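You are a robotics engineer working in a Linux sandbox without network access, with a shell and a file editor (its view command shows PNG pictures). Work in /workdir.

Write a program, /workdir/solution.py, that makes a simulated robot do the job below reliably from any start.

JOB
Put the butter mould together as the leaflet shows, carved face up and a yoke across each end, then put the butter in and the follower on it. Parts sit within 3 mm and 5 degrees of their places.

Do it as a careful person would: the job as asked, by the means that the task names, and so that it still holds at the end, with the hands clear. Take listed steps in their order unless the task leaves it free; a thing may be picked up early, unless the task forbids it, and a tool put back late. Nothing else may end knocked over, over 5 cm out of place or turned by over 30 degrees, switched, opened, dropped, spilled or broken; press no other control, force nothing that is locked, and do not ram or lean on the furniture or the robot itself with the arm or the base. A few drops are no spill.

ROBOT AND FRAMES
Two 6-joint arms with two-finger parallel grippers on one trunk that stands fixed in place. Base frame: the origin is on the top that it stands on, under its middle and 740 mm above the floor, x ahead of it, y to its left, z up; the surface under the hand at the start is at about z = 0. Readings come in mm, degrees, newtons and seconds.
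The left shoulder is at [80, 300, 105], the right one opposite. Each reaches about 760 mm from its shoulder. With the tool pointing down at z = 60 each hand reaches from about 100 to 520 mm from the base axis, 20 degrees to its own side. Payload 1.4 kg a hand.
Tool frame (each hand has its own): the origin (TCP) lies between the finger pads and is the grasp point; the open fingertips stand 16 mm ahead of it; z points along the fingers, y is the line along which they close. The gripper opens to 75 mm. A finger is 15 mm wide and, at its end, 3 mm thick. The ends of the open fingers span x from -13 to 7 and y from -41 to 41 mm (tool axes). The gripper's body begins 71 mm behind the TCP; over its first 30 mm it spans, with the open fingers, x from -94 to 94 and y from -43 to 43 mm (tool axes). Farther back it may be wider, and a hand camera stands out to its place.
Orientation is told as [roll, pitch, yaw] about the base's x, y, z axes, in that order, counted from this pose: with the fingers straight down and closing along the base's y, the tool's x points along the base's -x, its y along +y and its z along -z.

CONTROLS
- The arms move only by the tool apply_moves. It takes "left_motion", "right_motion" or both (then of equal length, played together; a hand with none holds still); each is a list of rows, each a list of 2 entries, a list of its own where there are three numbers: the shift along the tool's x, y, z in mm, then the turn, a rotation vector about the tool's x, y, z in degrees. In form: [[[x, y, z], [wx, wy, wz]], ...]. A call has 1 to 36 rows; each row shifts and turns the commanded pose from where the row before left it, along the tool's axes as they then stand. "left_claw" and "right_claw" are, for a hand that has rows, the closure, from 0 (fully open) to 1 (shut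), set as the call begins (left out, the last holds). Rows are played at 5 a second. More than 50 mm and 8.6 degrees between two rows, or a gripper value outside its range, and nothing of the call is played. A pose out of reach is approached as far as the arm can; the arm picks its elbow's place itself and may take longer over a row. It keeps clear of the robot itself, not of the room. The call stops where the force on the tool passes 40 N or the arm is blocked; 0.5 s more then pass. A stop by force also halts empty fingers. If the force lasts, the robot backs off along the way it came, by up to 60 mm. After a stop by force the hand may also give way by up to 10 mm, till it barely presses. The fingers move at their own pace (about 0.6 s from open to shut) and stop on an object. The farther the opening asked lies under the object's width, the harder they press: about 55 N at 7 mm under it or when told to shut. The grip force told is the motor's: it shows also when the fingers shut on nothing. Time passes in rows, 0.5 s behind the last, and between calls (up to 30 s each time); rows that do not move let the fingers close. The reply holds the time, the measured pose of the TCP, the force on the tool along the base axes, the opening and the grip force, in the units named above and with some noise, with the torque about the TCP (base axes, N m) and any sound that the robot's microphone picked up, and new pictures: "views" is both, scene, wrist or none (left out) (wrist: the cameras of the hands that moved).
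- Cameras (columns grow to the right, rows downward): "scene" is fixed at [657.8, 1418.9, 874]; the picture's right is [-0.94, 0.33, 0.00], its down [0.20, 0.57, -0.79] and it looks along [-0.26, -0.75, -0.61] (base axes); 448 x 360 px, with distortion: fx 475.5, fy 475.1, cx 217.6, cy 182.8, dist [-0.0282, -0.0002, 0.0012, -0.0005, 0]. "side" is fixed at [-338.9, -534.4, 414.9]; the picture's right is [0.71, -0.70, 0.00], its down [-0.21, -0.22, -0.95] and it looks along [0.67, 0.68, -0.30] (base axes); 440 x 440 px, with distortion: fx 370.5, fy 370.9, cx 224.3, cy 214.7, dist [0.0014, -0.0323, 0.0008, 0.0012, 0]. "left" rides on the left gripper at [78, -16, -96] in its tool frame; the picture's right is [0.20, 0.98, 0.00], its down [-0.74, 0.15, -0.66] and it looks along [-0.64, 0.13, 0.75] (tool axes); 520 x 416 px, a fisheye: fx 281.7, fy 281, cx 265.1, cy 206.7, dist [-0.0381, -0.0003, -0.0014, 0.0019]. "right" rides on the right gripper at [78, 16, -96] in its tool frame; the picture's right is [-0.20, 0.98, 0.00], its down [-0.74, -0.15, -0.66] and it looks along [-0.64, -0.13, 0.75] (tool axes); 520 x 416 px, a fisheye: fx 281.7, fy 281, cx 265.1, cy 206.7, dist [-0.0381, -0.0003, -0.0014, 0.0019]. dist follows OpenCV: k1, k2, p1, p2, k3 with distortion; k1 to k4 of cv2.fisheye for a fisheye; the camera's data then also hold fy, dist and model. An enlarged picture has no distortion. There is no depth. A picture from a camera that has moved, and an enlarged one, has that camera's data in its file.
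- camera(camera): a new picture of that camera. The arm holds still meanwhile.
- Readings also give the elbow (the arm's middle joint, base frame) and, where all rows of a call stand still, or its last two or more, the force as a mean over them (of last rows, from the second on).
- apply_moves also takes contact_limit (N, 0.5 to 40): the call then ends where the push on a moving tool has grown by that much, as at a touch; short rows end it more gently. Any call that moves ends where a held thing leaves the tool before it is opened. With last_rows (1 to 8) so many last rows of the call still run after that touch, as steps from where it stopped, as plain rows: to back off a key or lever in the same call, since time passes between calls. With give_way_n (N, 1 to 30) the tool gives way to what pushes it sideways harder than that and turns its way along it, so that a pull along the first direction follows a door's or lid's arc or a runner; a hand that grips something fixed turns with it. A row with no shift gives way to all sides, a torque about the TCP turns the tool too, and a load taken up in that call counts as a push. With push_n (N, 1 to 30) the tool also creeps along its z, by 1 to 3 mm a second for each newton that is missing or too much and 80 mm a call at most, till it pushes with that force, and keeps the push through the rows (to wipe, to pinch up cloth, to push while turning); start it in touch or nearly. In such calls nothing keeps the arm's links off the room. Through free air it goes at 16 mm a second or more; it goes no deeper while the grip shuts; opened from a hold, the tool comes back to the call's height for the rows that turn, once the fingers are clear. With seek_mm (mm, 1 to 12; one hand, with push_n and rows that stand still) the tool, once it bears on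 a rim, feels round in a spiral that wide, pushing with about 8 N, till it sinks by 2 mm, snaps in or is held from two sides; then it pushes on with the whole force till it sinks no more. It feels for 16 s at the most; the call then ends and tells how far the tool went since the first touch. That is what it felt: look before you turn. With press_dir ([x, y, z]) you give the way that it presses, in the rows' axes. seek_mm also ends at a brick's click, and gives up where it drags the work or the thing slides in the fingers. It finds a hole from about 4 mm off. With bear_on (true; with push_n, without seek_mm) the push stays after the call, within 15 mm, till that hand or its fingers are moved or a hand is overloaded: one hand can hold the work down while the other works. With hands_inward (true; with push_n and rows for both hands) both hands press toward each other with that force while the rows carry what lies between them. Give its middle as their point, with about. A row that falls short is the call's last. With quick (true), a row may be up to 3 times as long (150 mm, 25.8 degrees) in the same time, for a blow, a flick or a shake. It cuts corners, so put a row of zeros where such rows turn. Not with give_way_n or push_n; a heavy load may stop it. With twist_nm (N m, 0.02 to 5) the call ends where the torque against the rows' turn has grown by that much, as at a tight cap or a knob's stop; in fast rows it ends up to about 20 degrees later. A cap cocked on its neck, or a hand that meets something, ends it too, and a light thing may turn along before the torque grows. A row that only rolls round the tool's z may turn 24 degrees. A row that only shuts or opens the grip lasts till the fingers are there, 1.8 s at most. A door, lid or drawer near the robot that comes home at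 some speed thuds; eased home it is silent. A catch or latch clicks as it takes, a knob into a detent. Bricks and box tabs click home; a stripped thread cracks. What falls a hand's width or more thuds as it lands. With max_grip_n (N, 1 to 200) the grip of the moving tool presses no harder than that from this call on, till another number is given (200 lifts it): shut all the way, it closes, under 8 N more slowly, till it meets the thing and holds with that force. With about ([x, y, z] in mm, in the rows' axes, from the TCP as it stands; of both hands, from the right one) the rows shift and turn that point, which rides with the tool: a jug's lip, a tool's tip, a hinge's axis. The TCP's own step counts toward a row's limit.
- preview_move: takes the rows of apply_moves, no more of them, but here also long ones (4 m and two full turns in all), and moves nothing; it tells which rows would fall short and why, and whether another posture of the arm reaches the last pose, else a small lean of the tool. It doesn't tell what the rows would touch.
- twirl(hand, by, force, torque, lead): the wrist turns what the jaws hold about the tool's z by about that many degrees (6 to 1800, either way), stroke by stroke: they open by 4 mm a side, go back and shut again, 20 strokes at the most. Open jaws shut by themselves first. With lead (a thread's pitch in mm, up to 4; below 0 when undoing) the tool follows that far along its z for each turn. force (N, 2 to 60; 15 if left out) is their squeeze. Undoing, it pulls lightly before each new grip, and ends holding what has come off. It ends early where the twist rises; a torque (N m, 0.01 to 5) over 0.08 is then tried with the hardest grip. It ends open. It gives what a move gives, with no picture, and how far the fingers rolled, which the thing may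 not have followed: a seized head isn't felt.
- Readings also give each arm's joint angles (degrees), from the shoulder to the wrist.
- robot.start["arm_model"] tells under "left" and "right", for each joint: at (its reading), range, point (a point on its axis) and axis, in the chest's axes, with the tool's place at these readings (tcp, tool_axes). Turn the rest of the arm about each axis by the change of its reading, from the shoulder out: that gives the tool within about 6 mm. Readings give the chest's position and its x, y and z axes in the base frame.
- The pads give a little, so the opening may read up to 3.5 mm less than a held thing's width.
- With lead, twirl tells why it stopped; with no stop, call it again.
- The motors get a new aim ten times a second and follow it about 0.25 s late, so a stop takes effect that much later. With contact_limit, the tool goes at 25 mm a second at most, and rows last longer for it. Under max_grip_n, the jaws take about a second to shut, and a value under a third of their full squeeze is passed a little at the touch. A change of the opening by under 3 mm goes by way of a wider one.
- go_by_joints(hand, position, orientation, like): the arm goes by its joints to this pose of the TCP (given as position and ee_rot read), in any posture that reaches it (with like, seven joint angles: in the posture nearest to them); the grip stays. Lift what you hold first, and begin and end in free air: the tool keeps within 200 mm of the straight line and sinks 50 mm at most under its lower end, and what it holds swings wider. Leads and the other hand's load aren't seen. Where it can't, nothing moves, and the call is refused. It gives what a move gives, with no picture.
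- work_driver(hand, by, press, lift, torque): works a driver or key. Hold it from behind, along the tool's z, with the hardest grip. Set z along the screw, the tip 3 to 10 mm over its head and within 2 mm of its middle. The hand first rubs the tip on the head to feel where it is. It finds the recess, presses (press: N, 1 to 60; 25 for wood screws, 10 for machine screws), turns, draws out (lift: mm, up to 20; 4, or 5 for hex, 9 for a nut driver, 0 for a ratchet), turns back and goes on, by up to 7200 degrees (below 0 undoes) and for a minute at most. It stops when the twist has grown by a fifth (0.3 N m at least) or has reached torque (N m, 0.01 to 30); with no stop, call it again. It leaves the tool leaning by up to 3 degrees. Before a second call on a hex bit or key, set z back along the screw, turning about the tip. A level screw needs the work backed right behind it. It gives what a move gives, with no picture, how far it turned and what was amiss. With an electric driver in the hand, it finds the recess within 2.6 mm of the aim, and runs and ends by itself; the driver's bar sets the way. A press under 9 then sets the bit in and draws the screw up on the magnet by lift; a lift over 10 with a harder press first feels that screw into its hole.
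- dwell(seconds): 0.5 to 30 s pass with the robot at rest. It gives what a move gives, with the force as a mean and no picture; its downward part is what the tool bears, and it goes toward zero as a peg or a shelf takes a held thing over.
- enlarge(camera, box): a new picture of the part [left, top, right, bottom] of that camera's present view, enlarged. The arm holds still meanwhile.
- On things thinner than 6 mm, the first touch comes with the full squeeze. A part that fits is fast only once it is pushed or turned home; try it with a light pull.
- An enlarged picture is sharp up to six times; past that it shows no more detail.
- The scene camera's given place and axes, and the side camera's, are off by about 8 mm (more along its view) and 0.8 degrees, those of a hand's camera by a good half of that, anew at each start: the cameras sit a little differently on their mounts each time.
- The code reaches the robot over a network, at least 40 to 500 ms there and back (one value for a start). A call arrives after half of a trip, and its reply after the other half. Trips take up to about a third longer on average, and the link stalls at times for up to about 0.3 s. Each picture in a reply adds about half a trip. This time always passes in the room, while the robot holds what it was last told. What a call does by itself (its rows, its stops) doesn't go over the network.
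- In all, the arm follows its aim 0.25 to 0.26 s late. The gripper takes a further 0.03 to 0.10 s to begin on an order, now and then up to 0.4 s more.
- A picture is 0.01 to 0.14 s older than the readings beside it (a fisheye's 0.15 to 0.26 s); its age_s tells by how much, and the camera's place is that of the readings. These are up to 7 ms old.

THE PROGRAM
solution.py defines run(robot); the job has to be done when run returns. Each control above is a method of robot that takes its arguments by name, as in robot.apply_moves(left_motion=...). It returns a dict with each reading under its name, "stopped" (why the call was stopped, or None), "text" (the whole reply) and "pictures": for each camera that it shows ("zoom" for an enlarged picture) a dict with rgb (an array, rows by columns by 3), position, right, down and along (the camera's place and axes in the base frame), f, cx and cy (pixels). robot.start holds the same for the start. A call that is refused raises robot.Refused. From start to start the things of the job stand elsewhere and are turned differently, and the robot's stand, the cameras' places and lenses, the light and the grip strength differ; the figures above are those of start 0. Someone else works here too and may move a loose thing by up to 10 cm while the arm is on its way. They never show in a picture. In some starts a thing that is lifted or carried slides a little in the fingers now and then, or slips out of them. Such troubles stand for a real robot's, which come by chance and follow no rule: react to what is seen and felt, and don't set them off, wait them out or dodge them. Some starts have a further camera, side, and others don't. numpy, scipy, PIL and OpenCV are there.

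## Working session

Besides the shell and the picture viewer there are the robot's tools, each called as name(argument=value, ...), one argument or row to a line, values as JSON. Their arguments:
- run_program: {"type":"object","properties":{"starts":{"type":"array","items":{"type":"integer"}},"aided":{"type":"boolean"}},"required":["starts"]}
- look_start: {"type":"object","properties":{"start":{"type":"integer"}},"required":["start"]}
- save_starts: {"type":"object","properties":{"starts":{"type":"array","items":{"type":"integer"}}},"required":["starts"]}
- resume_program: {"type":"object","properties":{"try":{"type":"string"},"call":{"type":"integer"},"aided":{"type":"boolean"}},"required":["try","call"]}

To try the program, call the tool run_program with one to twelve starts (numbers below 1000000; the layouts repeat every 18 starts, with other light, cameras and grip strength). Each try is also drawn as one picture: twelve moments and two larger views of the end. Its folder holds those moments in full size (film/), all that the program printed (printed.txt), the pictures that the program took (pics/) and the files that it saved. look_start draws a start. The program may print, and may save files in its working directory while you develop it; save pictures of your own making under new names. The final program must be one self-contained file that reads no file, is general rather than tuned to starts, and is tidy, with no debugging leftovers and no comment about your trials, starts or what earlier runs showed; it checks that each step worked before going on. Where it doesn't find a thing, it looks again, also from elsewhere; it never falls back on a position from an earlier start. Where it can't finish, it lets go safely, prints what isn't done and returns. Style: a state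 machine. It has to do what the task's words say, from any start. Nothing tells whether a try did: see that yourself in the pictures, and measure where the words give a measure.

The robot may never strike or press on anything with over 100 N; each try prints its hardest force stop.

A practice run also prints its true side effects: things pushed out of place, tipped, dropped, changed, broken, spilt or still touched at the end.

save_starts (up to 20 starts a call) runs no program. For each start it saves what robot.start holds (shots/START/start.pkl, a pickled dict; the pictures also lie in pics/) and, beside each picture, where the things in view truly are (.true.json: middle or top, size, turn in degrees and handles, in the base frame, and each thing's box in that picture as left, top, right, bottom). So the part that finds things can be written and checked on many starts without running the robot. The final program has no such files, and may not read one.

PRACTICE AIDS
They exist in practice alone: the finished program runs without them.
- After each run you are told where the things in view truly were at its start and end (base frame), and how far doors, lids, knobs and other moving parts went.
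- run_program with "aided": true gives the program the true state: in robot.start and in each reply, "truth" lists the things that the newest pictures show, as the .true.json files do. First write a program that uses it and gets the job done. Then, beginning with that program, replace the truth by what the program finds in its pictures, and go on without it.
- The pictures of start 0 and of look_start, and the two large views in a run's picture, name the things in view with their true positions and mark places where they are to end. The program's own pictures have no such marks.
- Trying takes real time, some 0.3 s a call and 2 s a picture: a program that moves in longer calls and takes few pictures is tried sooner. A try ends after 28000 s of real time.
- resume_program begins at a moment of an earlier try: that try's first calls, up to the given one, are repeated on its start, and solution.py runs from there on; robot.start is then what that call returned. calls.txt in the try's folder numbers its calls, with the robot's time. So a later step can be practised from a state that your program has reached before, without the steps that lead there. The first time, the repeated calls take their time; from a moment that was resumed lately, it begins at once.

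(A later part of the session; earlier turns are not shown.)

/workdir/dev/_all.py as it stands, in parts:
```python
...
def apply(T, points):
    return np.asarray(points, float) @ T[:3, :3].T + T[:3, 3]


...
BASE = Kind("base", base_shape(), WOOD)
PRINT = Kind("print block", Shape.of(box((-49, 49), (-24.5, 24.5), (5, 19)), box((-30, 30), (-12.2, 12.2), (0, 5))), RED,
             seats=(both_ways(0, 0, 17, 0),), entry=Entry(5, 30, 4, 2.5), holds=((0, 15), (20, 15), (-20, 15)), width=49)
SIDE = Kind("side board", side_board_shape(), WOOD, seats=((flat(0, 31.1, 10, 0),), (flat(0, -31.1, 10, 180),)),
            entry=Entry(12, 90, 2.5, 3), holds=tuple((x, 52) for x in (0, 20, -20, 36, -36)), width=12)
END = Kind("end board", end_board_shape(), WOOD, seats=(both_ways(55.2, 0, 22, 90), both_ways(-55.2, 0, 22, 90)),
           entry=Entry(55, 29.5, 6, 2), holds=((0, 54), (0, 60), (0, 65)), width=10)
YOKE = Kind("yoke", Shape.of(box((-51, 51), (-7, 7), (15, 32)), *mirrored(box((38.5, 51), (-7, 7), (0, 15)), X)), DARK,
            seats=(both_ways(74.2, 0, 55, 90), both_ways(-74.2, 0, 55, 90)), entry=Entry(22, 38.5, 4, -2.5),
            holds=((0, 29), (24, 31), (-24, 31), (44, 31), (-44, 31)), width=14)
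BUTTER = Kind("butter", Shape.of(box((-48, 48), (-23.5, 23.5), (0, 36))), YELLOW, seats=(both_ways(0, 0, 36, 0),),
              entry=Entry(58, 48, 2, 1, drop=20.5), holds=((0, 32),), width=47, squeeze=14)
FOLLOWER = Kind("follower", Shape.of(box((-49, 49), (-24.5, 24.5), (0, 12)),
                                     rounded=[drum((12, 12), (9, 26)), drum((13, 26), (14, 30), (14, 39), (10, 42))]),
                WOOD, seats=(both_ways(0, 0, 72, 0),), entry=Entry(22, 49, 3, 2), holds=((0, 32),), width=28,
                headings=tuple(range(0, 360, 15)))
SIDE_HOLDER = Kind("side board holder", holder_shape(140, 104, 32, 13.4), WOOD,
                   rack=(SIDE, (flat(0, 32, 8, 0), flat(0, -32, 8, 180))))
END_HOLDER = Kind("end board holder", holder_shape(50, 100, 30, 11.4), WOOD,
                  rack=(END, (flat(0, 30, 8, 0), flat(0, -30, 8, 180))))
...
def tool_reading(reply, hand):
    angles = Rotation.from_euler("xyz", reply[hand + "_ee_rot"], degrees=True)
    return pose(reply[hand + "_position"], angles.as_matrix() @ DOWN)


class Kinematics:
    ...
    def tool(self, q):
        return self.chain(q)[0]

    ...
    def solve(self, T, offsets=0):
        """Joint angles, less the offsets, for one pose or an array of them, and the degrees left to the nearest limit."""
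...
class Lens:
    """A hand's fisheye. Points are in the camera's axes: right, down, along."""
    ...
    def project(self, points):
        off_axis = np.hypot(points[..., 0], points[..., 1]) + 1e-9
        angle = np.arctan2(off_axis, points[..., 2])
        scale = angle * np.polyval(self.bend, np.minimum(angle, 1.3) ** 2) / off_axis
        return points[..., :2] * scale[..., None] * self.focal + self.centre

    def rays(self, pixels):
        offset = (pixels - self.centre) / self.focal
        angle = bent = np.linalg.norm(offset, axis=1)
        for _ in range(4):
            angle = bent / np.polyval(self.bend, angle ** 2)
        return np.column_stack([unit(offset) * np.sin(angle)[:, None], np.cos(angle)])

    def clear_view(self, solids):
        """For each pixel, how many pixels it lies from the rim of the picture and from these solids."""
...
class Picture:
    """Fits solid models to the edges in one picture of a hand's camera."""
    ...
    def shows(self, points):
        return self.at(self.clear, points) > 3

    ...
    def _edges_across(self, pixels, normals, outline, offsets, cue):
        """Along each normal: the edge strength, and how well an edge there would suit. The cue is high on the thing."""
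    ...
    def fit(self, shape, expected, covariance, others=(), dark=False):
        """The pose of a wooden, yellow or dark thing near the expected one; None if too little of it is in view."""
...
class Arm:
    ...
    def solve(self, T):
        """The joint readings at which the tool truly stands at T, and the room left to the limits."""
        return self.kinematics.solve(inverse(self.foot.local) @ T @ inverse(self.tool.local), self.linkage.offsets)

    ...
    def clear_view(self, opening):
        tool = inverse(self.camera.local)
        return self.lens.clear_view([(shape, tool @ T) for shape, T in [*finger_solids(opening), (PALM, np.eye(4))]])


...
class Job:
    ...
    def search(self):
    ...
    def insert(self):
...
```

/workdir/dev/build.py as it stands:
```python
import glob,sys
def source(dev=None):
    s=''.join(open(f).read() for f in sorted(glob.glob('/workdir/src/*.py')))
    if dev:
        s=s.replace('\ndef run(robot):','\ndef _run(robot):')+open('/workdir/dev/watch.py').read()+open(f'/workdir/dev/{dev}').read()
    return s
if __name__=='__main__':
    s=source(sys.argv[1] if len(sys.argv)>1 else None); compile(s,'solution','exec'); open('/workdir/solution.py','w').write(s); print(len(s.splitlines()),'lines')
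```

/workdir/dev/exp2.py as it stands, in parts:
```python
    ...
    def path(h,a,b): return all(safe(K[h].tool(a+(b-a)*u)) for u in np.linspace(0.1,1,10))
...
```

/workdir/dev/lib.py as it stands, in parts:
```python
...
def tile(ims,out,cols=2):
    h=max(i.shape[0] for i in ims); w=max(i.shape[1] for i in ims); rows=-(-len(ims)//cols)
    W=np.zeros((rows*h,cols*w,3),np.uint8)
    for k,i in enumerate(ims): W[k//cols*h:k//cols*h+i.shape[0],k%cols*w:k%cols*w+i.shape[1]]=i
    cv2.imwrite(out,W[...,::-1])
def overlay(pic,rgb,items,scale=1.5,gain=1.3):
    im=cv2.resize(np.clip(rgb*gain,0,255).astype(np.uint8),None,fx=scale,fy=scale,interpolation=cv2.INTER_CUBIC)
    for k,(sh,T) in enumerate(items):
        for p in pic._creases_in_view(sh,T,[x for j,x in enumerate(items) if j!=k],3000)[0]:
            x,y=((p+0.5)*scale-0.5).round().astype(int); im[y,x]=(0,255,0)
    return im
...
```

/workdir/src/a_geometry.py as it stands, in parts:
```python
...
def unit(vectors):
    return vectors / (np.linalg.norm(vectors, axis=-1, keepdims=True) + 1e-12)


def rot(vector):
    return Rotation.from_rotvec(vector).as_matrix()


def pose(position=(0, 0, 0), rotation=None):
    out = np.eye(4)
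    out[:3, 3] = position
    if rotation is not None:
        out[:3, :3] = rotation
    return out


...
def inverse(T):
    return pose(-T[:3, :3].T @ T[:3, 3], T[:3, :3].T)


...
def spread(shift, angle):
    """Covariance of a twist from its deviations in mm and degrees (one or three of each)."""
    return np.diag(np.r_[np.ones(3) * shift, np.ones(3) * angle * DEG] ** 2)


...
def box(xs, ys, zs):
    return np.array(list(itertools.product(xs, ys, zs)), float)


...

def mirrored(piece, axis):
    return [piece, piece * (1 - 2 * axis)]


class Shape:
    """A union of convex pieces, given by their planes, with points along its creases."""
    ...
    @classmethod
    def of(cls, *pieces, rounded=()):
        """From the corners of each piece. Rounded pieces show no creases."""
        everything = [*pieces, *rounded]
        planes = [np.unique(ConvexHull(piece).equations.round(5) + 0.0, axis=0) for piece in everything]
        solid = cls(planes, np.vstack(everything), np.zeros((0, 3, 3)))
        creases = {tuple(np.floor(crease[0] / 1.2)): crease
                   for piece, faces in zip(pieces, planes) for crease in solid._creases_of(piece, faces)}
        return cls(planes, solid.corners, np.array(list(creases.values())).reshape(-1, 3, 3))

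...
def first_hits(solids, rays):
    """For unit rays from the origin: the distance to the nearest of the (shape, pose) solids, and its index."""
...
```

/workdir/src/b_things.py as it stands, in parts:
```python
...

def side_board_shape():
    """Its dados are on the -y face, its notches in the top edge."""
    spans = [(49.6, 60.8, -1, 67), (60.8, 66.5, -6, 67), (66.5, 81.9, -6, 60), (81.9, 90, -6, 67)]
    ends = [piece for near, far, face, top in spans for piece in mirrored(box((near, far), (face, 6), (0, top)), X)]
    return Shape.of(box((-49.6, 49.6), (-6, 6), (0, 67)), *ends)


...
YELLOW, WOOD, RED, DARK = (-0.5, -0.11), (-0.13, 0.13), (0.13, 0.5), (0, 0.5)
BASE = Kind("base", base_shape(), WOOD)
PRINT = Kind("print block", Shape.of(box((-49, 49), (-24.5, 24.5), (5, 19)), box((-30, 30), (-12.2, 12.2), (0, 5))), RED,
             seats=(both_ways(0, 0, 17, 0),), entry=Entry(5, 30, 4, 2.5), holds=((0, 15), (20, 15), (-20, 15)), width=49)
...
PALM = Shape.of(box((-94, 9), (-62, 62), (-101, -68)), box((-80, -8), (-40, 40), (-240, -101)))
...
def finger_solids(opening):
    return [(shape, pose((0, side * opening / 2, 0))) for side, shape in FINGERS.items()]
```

```bash
cd /workdir; cat > dev/show.py <<'EOF'
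"""show.py run call[,call...] [overlay] [x0 y0 x1 y1]: pictures of a traced run with the believed things drawn in"""
from lib import *
KINDS={k.name:k for k in (BASE,PRINT,SIDE,END,YOKE,BUTTER,FOLLOWER,SIDE_HOLDER,END_HOLDER)}
def load(run):
    d=glob.glob(f'/workdir/runs/{run}*')[-1]
    return pickle.load(open(d+'/log.pkl','rb')),pickle.load(open(d+'/dump.pkl','rb'))
def shot(log,c):
    p=log[c][2]['pictures']; h='left' if 'left' in p else 'right'; return h,p[h]
def draw(log,dump,c,over=True,scale=1.5):
    h,s=shot(log,c); L=Lens(log[0][2]['pictures'][h]); pic=Picture(s['rgb'],L,L.clear_view([]))
    e=[x for x in dump if x[0]==c]
    return overlay(pic,s['rgb'],[(KINDS[n].shape,T) for n,T in e[-1][4]] if e and over else [],scale)
if __name__=='__main__':
    log,dump=load(sys.argv[1]); mode=sys.argv[3] if len(sys.argv)>3 else '1'; b=list(map(int,sys.argv[4:8])) or [0,0,520,416]
    sc=min(780/(b[2]-b[0]),624/(b[3]-b[1])); ims=[]
    for c in map(int,sys.argv[2].split(',')):
        for m in mode: ims.append(draw(log,dump,c,m=='1',sc)[int(b[1]*sc):int(b[3]*sc),int(b[0]*sc):int(b[2]*sc)])
    tile(ims,'/tmp/show.png',min(2,len(ims)))
EOF
cd dev; timeout 100 python3 show.py 010_start100 45,46 01 80 60 440 348
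```

```text
(no output)
```

View /tmp/show.png

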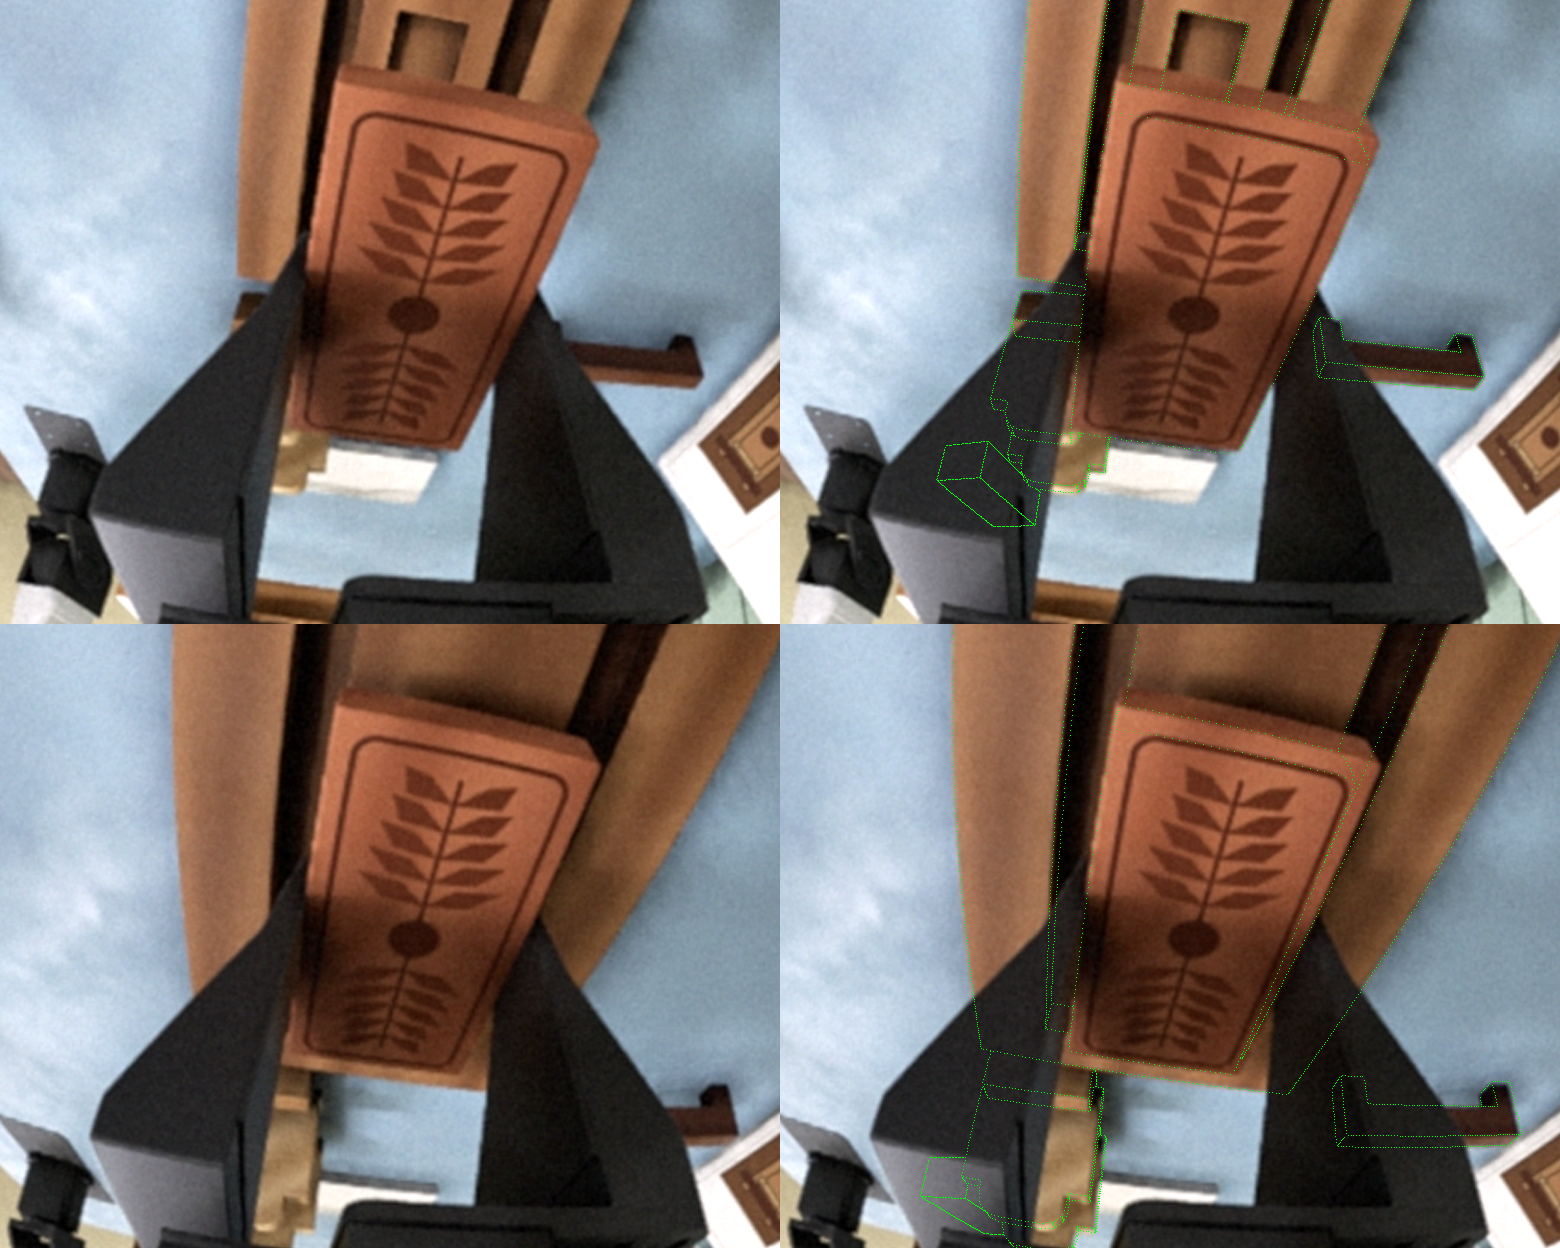

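```bash
cd /workdir/dev; cat > /tmp/p1.py <<'EOF'
import sys; sys.path.insert(0,'/workdir/dev')
from show import *
ims=[]
for s in range(100,106):
    log,dump=load(f'010_start{s}')
    cs=[x[0] for x in dump if x[2]=='print block']
    tr=open(glob.glob(f'/workdir/runs/010_start{s}')[0]+'/trace.txt').read()
    c=int(re.search(r'\[(\d+) \d+s\] == GRIP print',tr)[1])+1
    h,sh=shot(log,c); L=Lens(log[0][2]['pictures'][h]); T=[T for n,T in [x for x in dump if x[0]==c][-1][4] if n=='print block'][0]
    g=np.mgrid[-60:60:0.25,-34:34:0.25].T; P=apply(T,np.dstack([g,np.full(g.shape[:2],19.)]))
    im=np.clip(1.3*cv2.remap(sh['rgb'],L.project(P).astype(np.float32),None,cv2.INTER_CUBIC),0,255).astype(np.uint8)
    for x in(-49,49):
        for y in(-24.5,24.5): cv2.circle(im,(int((x+60)*4),int((y+34)*4)),2,(0,255,0),-1)
    ims.append(im)
tile(ims,'/tmp/show.png',3)
EOF
timeout 100 python3 /tmp/p1.py; timeout 100 python3 - <<'EOF'
import sys; sys.path.insert(0,'/workdir/dev')
from show import *
import shutil; shutil.copy('/tmp/show.png','/tmp/show2.png')
EOF
timeout 100 python3 show.py 010_start102 34,37 01 60 20 460 340
```

```text
Traceback (most recent call last):
  File "/workdir/dev/show.py", line 17, in <module>
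    for m in mode: ims.append(draw(log,dump,c,m=='1',sc)[int(b[1]*sc):int(b[3]*sc),int(b[0]*sc):int(b[2]*sc)])
                              ~~~~^^^^^^^^^^^^^^^^^^^^^^
  File "/workdir/dev/show.py", line 10, in draw
    h,s=shot(log,c); L=Lens(log[0][2]['pictures'][h]); pic=Picture(s['rgb'],L,L.clear_view([]))
        ~~~~^^^^^^^
  File "/workdir/dev/show.py", line 8, in shot
    p=log[c][2]['pictures']; h='left' if 'left' in p else 'right'; return h,p[h]
                                                                            ~^^^
KeyError: 'right'
```

View /tmp/show2.png

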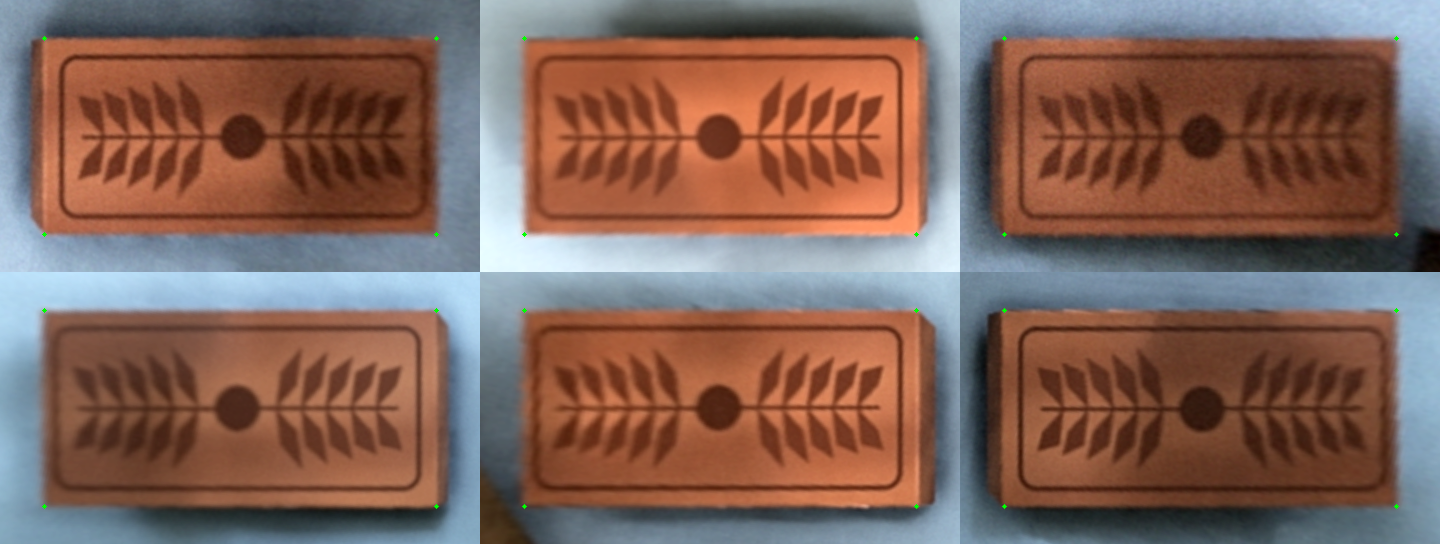

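```bash
cd /workdir/dev; sed -n 62,76p ../runs/010_start102/trace.txt | cut -c1-170; timeout 100 python3 - <<'EOF'
import sys; sys.path.insert(0,'/workdir/dev')
from show import *
ims=[]
for r,cs in(('010_start102',(33,37)),('010_start100',(143,147))):
    log,dump=load(r)
    for c in cs: ims.append(draw(log,dump,c,True,1.5))
tile(ims,'/tmp/show.png',2)
EOF
```

```text
[31 98s] == CHOOSE 
[31 98s] plan side board left x 0 lean 7 seat 1 cost 0.1 [409.6 263.4   8.2]
[31 98s] == APPROACH side board
[32 101s]   track base False q0.86 [ 1.7 -2.2 -0.3  0.2 -0.1 -0.1]
[32 101s]   track end board holder True q0.55 [-0.4  1.  -2.1 -0.4  0.1 -0.4] q0.56 [ 0.7  3.5 -3.2 -0.4  0.2 -0.9]
[32 101s]   track butter True q0.63 [-0.3  1.3 -2.9  0.8 -1.  -0.4] q0.62 [-7.7  1.  -1.8  0.9 -0.7 -0.5]
[32 101s]   track yoke False q0.65 [-0.9 -0.   1.2 -0.2 -0.1  0.2] q0.69 [-7.6 -1.7 -0.6 -0.1 -0.2  0.3]
[32 101s] == GRIP side board
[33 104s]   track side board holder True q0.79 [ 0.2  0.4 -0.2  0.1  0.2 -0.1] q0.77 [ 0.1  0.3 -0.3 -0.   0.3 -0.2]
[33 104s]   track side board True q0.67 [ 0.1 -0.1 -0.1 -0.2  0.1 -0.2] q0.66 [ 0.  -0.1 -0.2 -0.3  0.1 -0.1]
[34 107s]    glide err [-1.5 -0.9  0.5] [-0.2  0.6 -0.3] w 37.6
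[35 109s]    grip (0, 200) w 11.6 N 52.5
[36 110s]    glide err [1.9 0.2 1.3] [-0.1 -0.4  0. ] w 11.6
[36 110s] == CARRY side board
[37 114s]   track side board False q0.46 [ 1.1  0.9 -1.7 -0.6 -1.2 -0.2] q0.52 [ 5.9 12.  -1.8  9.6 -4.8  1.5]
```

View /tmp/show.png

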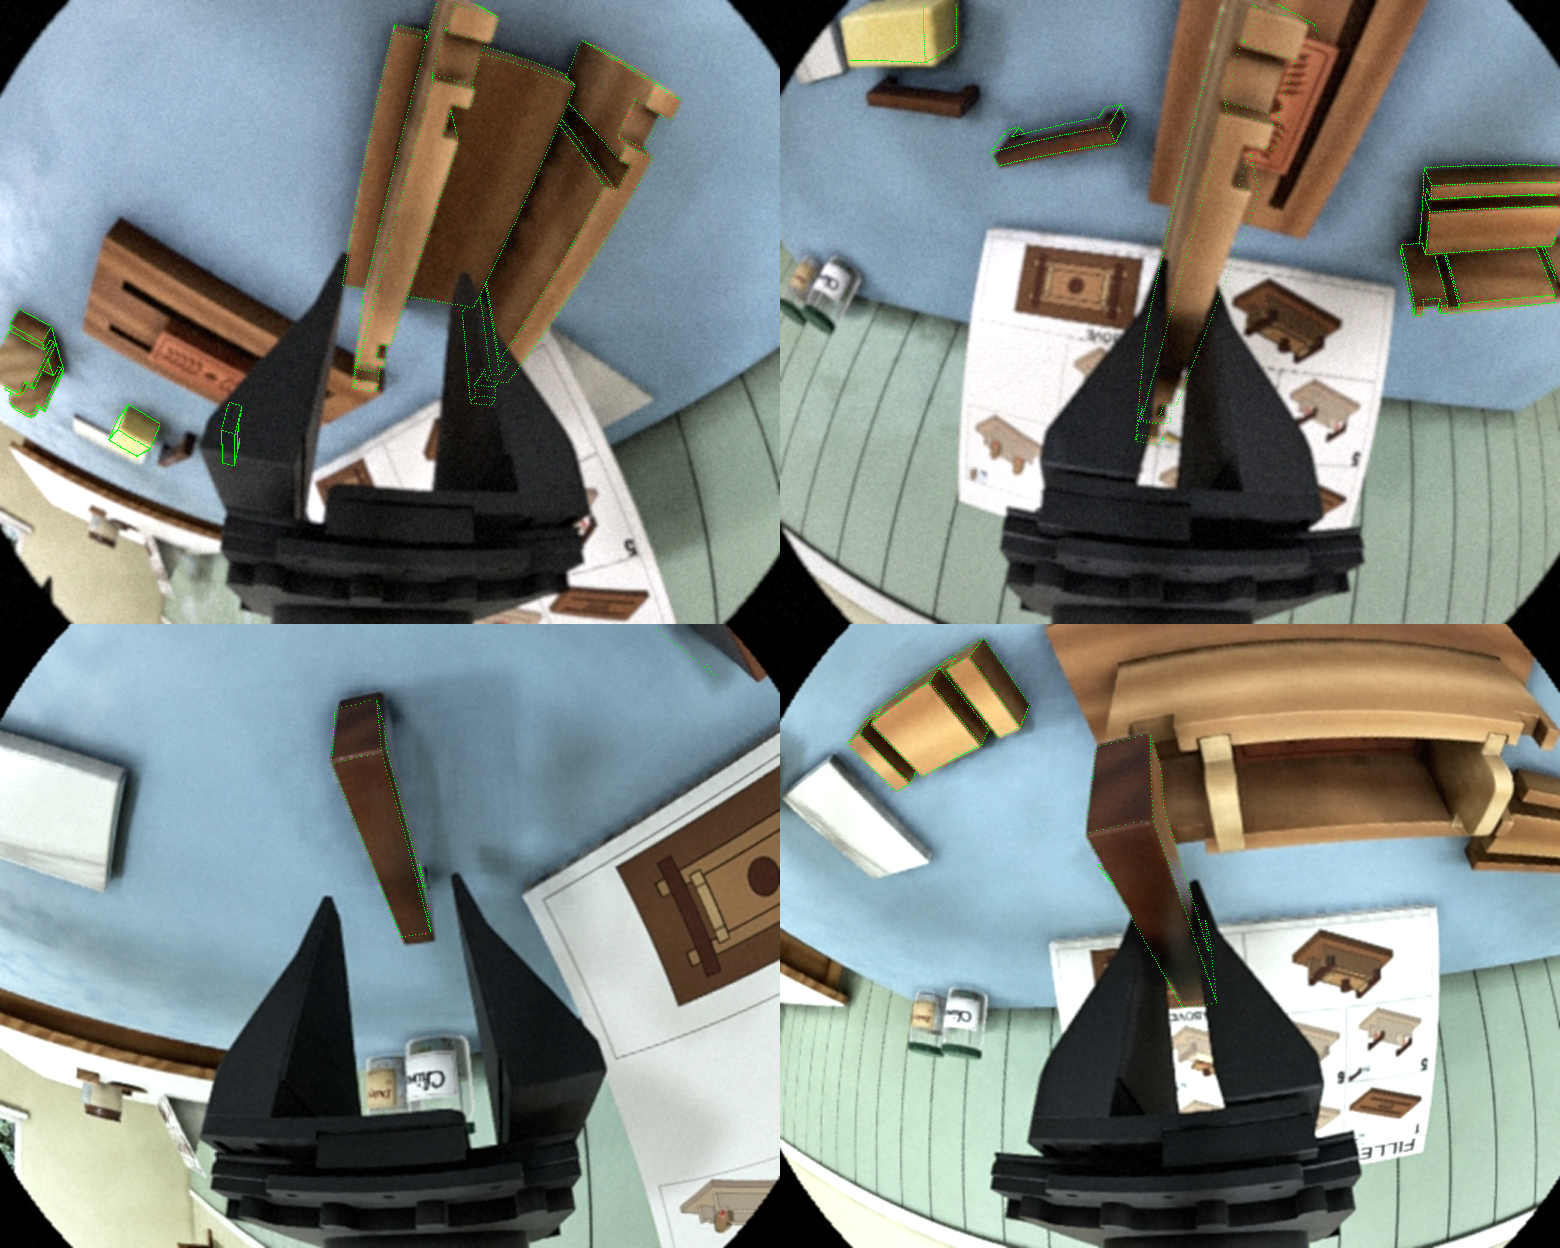

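```bash
cd /workdir/dev; timeout 100 python3 - <<'EOF'
import sys; sys.path.insert(0,'/workdir/dev')
from show import *
log,dump=load('010_start100')
ims=[]
for x in dump:
    if x[1]=='right' and x[0]<146: print(x[:4])
print([ (c,l[0]) for c,l in enumerate(log) if 'right' in (l[2].get('pictures') or {})])
s=log[0][2]['pictures']['right']; ims.append(cv2.resize(s['rgb'],None,fx=1.5,fy=1.5))
ims.append(draw(log,dump,142,True,1.5))
tile(ims,'/tmp/show.png',2)
for c in (0,142,143,147): print(c,log[c][2]['right_joint angles'],log[c][2]['right_position'])
EOF
head -18 ../runs/010_start100/trace.txt | cut -c1-150; sed -n 1,60p armfit.py | cut -c1-200
```

```text
(0, 'right', 'side board holder', None)
(0, 'right', 'yoke', None)
(142, 'right', 'base', None)
(142, 'right', 'side board holder', None)
(142, 'right', 'end board holder', None)
(142, 'right', 'follower', None)
(142, 'right', 'butter', None)
(142, 'right', 'yoke', None)
(142, 'right', 'yoke', True)
(143, 'right', 'yoke', True)
[(0, 'start'), (142, 'apply_moves'), (143, 'apply_moves'), (147, 'apply_moves'), (148, 'apply_moves'), (149, 'apply_moves'), (150, 'apply_moves'), (151, 'apply_moves')]
0 [0.3, 24.9, 0.0, 72.8, 82.0, 89.6, 0.8] [399.4, -296.7, 131.1]
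142 [22.6, 37.6, 0.0, 52.5, 78.2, 101.7, 62.7] [479.4, -120.7, 130.1]
143 [25.3, 38.5, 0.0, 68.7, 64.4, 109.6, 66.1] [478.2, -122.3, 52.4]
147 [61.2, 34.3, 0.0, 56.3, 79.0, 111.9, 59.7] [293.3, 69.4, 138.1]
[0 0s]   found side board holder [413.8 360.7  -0. ] -95 tilt 0
[0 0s]   found yoke [453.9   1.6  -0.1] 6 tilt 0
[0 0s]   found yoke [ 479.  -124.6   -0. ] -43 tilt 0
[0 0s] == SEARCH 
[2 16s]   found base [297.6 137.5   0. ] -90 tilt 0
[2 16s]   found print block [262.8 331.6  -0. ] -9 tilt 0
[2 16s]   found follower [329.6 609.8   0. ] 154 tilt 0
[2 16s] == SEARCH 
[3 22s]   track base True q0.75 [ 2.2  1.9  3.2  0.3 -0.7  0. ] q0.74 [ 2.9  1.7  2.6  0.  -0.5 -0.1]
[3 22s]   found end board holder [261.9 -58.6   0. ] 6 tilt 0
[3 22s]   found butter [ 199.2 -276.7  -10.5] -61 tilt 2
[3 22s] == SEARCH 
[3 22s] == CHOOSE 
[3 22s] plan print block left x 0 lean 0 seat 0 cost 0.9 [263.5 332.3  -0.1]
[3 22s] == APPROACH print block
[4 29s]   track yoke True q0.67 [ 0.9 -0.6 -0.3  0.   0.2 -0.3] q0.67 [ 2.3 -2.6 -1.5  0.1  0.2 -0.3]
[4 29s]   track yoke False q0.69 [ 0.6  0.6 -0.4 -0.1  0.2  0.4] q0.70 [ 1.9  0.5 -0.8 -0.1  0.2  0.7]
[4 29s] == GRIP print block
from v0 import *
import kin0
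from scipy.optimize import least_squares
F=pickle.load(open('fit1.pkl','rb'))
def grav(K,q):
    T,P,A,Fr=K.frames(q)
    # lumped masses: upper arm, forearm, wrist, hand
    ms=[(1,1.4,(P[1]+P[2])/2),(2,1.0,(P[2]+P[3])/2),(3,0.45,P[3]),(4,0.4,P[4]),(5,0.8,apply(T,[-40,0,-110]))]
    return np.array([sum(m*9.81*np.cross(c-P[i],[0,0,-1.])@A[i] for j,m,c in ms if j>=i) for i in range(6)])/1000
for run in('005_start2','005_start20'):
    log=pickle.load(open(f'/workdir/runs/{run}/log.pkl','rb')); st=log[0][2]
    for h in HANDS:
        K=kin0.Kin(st,h); fs=[f for f in F if f['run']==run and f['h']==h and f['q']>0.55]
        D=[]
        for f in fs:
            r=f['read']; q=np.array(r[h+'_joint angles'])[kin0.IDX]; T=kin0.rpy(r[h+'_position'],r[h+'_ee_rot'])
            k=f['k']-1
            qp=np.array(log[k][2][h+'_joint angles'])[kin0.IDX]
            _,P,A,_=K.frames(q); Ci=inverse(f['Cr'])
            J=adjoint(Ci)@np.vstack([np.cross(P,A).T,A.T])*DEG
            D.append((q,J,f['Cr'],f['C'],grav(K,q),np.sign(q-qp),inverse(T)@f['Cr'],to_twist(inverse(T)@K.fk(q))))
        if run=='005_start2': print('mount sd',np.std([d[6][:3,3] for d in D],0),'fk err',np.std([d[7] for d in D],0)*[1,1,1,57,57,57],np.mean([d[7] for d in D],0)*[1,1,1,57,57,57])
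        for name,use in(('offs',(0,0)),('+grav',(1,0)),('+back',(0,1)),('both',(1,1))):
            def res(x,raw=False):
                o=[]
                for q,J,Cr,C,g,s,_,_ in D:
                    dq=x[:6]+use[0]*x[15:21]*g+use[1]*x[21:27]*s
                    Cp=flat(x[12],x[13],0,0)@flat(318,41,0,x[14])@flat(-318,-41,0,0)@Cr@from_twist(J@dq)@from_twist(np.r_[x[6:9],x[9:12]*DEG])
                    e=to_twist(inverse(C)@Cp); o.append(np.r_[e[:3],e[3:]/DEG])
                o=np.array(o)
                if raw: return o
                return np.r_[(o/[1,1,1,.25,.25,.25]).ravel(),x[:6]/3,x[6:9]/4,x[9:12]/.5,x[12:15]/.3,x[15:21]/2,x[21:27]/1]
            x=least_squares(res,np.zeros(27)).x
            print(run[4:],h,name,'rms',res(x,1).std(0),'off',x[:6],'mount',x[6:12]); 
            if name=='both': print('     grav',x[15:21],'back',x[21:27],'base',x[12:15])
```

View /tmp/show.png

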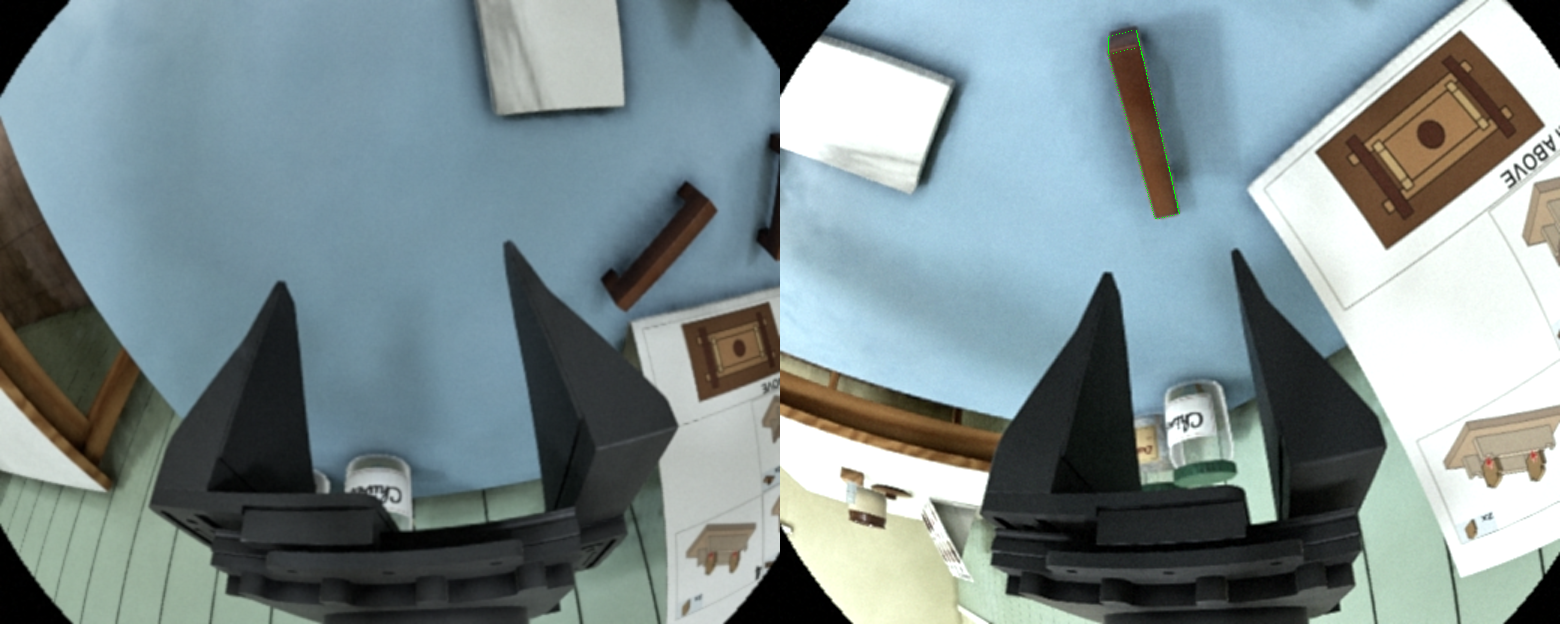

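```bash
cd /workdir; python3 - <<'EOF'
import re
s=open('src/a_geometry.py').read()
s=s.replace('''    def of(cls, *pieces, rounded=()):
        """From the corners of each piece. Rounded pieces show no creases."""''','''    def of(cls, *pieces, rounded=(), marks=()):
        """From the corners of each piece. Rounded pieces show no creases; marks on the top count as such."""''')
s=s.replace("np.array(list(creases.values())).reshape(-1, 3, 3))","np.array([*creases.values(), *marks]).reshape(-1, 3, 3))")
s=s.replace('''def mirrored(''','''def line(start, end):
    """A mark: point, tangent and outward direction along a level line."""
    step = np.subtract(end, start)
    return [(point, unit(step), Z) for point in np.linspace(start, end, int(np.linalg.norm(step) / 2))]


def circle(radius, z):
    spokes = rot(np.outer(np.linspace(0, 2 * np.pi, int(6 * radius), endpoint=False), Z)) @ X
    return [(radius * spoke + z * Z, np.cross(Z, spoke), Z) for spoke in spokes]


def mirrored(''')
open('src/a_geometry.py','w').write(s)
s=open('src/b_things.py').read()
s=s.replace('''def side_board_shape():''','''def print_block_shape():
    """The carving shows a border line and a dot."""
    border = [mark for side in (1, -1) for edge in (0.7, -0.7)
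              for mark in line((-41, side * 20 + edge, 19), (41, side * 20 + edge, 19))
              + line((side * 45.2 + edge, -16, 19), (side * 45.2 + edge, 16, 19))]
    return Shape.of(box((-49, 49), (-24.5, 24.5), (6, 19)), box((-30, 30), (-12.2, 12.2), (0, 6)), marks=border + circle(5.6, 19))


def side_board_shape():''')
s=s.replace('Shape.of(box((-49, 49), (-24.5, 24.5), (5, 19)), box((-30, 30), (-12.2, 12.2), (0, 5))), RED','print_block_shape(), RED')
open('src/b_things.py','w').write(s)
EOF
cat > dev/edges.py <<'EOF'
"""edges.py kind runs...: mean offsets of the real edges from the modelled creases (mm)"""
from show import *
from multiprocessing import Pool
name=sys.argv[1]; K=KINDS[name]; sh=K.shape
ax=np.abs(sh.tangents).argmax(1); straight=np.abs(sh.tangents).max(1)>0.999
sym=np.array([1,0 if K is SIDE else 1,0],bool)
def key(i):
    p=np.where(sym,np.abs(sh.points[i]),sh.points[i]).round(1); p[ax[i]]=np.nan; return tuple('%5.1f'%v if v==v else '  ---' for v in p)
keys=[key(i) if straight[i] else None for i in range(len(ax))]; ids={k:j for j,k in enumerate(sorted({k for k in keys if k}))}
def work(run):
    log,dump=load(run); out=[]
    for c in sorted({x[0] for x in dump if x[0]}):
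        h,s=shot(log,c); L=Lens(log[0][2]['pictures'][h]); e=[x for x in dump if x[0]==c][-1][4]
        cam=pose(s['position'],np.column_stack([s[w] for w in('right','down','along')])); tool=inverse(cam)@tool_reading(log[c][2],h)
        clear=L.clear_view([(a,tool@T) for a,T in [*finger_solids(log[c][2][h+'_grip_width']),(PALM,np.eye(4))]])-8
        pic=None
        for j,(n,T) in enumerate(e):
            if n!=name or np.linalg.norm(T[:3,3])>300 or T[2,3]<60: continue
            pic=pic or Picture(s['rgb'],L,clear); others=[(KINDS[m].shape,U) for k,(m,U) in enumerate(e) if k!=j]
            f=pic.fit(sh,T,spread(1.5,1),others)
            if not f or f.quality<0.72: continue
            T=f.pose; P=apply(T,sh.points); I=np.flatnonzero(pic.shows(P)&straight); solids=[(sh,T),*others]
            I=I[first_hits(solids,unit(P[I]))[0]>np.linalg.norm(P[I],axis=1)-.6]
            if len(I)<60: continue
            px=L.project(P[I]); al=unit(L.project(P[I]+.1*sh.tangents[I]@T[:3,:3].T)-px); nr=al[:,::-1]*(-1,1)
            S=np.einsum('kij,ij->ik',L.project(P[I]+.01*T[:3,:3].T[:,None])-px,nr)*100
            b,a=(first_hits(solids,L.rays(px+st*nr))[1]<0 for st in(-1.5,1.5)); off=np.arange(-4,4.1,.25)
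            st,su=pic._edges_across(px,nr,1*b-1*a,off,pic.warmth)
            pk=((st[:,1:-1]>st[:,:-2])&(st[:,1:-1]>=st[:,2:]))*su[:,1:-1]*np.exp(-.5*(off[1:-1]/2.5)**2); k=pk.argmax(1); w=pk.max(1)
            out.append((I,S,off[1:-1][k],w,np.hstack([S,np.cross(sh.points[I],S)])))
    return out
if __name__=='__main__':
    D=sum(Pool(6).map(work,sys.argv[2:]),[]); n=3*len(ids); W=[d[3]*(d[3]>.15) for d in D]
    for it in range(4):
        H=np.eye(n)*30; g=np.zeros(n); keep=[]
        for (I,S,r,w0,J),w in zip(D,W):
            A=np.zeros((len(I),n))
            for m,i in enumerate(I): A[m,3*ids[keys[i]]:][:3]=S[m]*np.where(sym,np.sign(sh.points[i]),1)*(np.arange(3)!=ax[i])
            Pj=np.linalg.solve((J.T*w)@J+np.linalg.inv(spread(1.5,1)),J.T*w); Ar=A-J@(Pj@A); rr=r-J@(Pj@r); H+=(Ar.T*w)@Ar; g+=(Ar.T*w)@rr; keep.append((Ar,rr))
        x=np.linalg.solve(H,g); W=[d[3]*(d[3]>.15)/(1+((rr-Ar@x)/.8)**2) for d,(Ar,rr) in zip(D,keep)]
    print(name,len(D),'views'); cnt=np.zeros(len(ids)); tot=cnt.copy()
    for d in D:
        for i,w in zip(d[0],d[3]): cnt[ids[keys[i]]]+=w>.2; tot[ids[keys[i]]]+=1
    for k,j in ids.items():
        if cnt[j]>150: print(' '.join(k),'|',' '.join('%5.2f'%v if kk!='  ---' else '     ' for v,kk in zip(x[3*j:3*j+3],k)),'| n %d seen %.2f'%(cnt[j],cnt[j]/tot[j]))
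EOF
cd dev; R="010_start100 010_start101 010_start102 010_start103 010_start104 010_start105"; for k in base "print block" "side board" "end board"; do timeout 200 python3 edges.py "$k" $R; done
```

```text
base 63 views
  ---  12.8  15.0 |        0.44 -0.14 | n 251 seen 0.83
  ---  12.8  22.0 |       -0.31  0.31 | n 452 seen 0.86
  ---  24.5  10.0 |       -0.57  0.29 | n 854 seen 0.92
  ---  24.5  22.0 |        0.09  0.22 | n 3663 seen 0.94
  ---  37.8  10.0 |        0.74 -1.11 | n 4665 seen 0.82
  ---  37.8  22.0 |       -0.33  0.37 | n 8098 seen 0.99
  ---  65.0   0.0 |       -0.23  0.11 | n 494 seen 0.99
  ---  65.0  22.0 |       -0.02 -0.11 | n 11340 seen 0.99
 30.7   ---  22.0 | -0.12        0.08 | n 238 seen 0.99
 90.7   ---  22.0 |  0.00        0.01 | n 538 seen 0.95
 90.7  37.8   --- |  0.10  0.23       | n 259 seen 0.88
115.0   ---   0.0 | -0.37       -0.04 | n 284 seen 1.00
115.0   ---  22.0 |  0.09       -0.03 | n 2731 seen 0.98
print block 62 views
  ---  19.3  19.0 |       -0.23  0.20 | n 3656 seen 1.00
  ---  20.7  19.0 |        0.16  0.08 | n 3575 seen 1.00
  ---  24.5   6.0 |       -0.25  0.08 | n 295 seen 1.00
  ---  24.5  19.0 |        0.18 -0.45 | n 5017 seen 0.99
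 44.5   ---  19.0 | -0.31        0.34 | n 1377 seen 0.90
 45.9   ---  19.0 | -0.36       -0.27 | n 1377 seen 0.91
 49.0   ---   6.0 | -0.01       -0.00 | n 1178 seen 0.96
 49.0   ---  19.0 |  0.45       -0.18 | n 2791 seen 0.93
 49.0  24.5   --- | -0.02  0.15       | n 604 seen 0.88
side board 85 views
  ---   6.0   0.0 |       -0.31 -0.00 | n 1556 seen 0.99
  ---   6.0  60.0 |       -0.35 -0.21 | n 876 seen 0.90
  ---   6.0  67.0 |       -0.08 -0.09 | n 5479 seen 0.96
  ---  -1.0  67.0 |       -0.02  0.39 | n 761 seen 0.96
  ---  -6.0   0.0 |        0.21  0.07 | n 1261 seen 0.97
  ---  -6.0  60.0 |       -0.02 -0.55 | n 911 seen 0.90
  ---  -6.0  67.0 |       -0.02  0.27 | n 4586 seen 0.97
 49.6   ---  67.0 |  0.13        0.32 | n 363 seen 0.96
 49.6  -1.0   --- |  0.02 -0.12       | n 1087 seen 0.74
 49.6  -6.0   --- |  0.10  0.24       | n 2707 seen 0.87
 60.8   ---  67.0 | -0.09        0.11 | n 346 seen 0.97
 60.8  -1.0   --- |  0.05  0.34       | n 264 seen 0.89
 60.8  -6.0   --- | -0.03  0.14       | n 2626 seen 0.94
 66.5   ---  60.0 | -0.13       -0.39 | n 507 seen 0.88
 66.5   ---  67.0 |  0.15        0.25 | n 864 seen 0.89
 66.5   6.0   --- |  0.02 -0.32       | n 378 seen 0.81
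 66.5  -6.0   --- |  0.03  0.38       | n 226 seen 0.78
 81.9   ---  60.0 |  0.03       -0.48 | n 404 seen 0.79
 81.9   ---  67.0 | -0.13        0.19 | n 631 seen 0.94
 81.9   6.0   --- |  0.07 -0.30       | n 253 seen 0.81
 81.9  -6.0   --- |  0.03  0.09       | n 296 seen 0.86
 90.0   ---  67.0 |  0.14        0.11 | n 498 seen 0.92
 90.0   6.0   --- |  0.02 -0.10       | n 1210 seen 0.94
 90.0  -6.0   --- |  0.07  0.29       | n 1580 seen 0.90
end board 24 views
  ---   5.0   0.0 |       -0.08 -0.01 | n 223 seen 0.91
  ---   5.0  56.0 |       -0.10 -0.10 | n 300 seen 0.92
  ---   5.0  72.0 |       -0.14  0.03 | n 405 seen 1.00
 20.0   5.0   --- | -0.17 -0.03       | n 152 seen 0.83
 29.5   5.0   --- |  0.00 -0.15       | n 1313 seen 0.98
```

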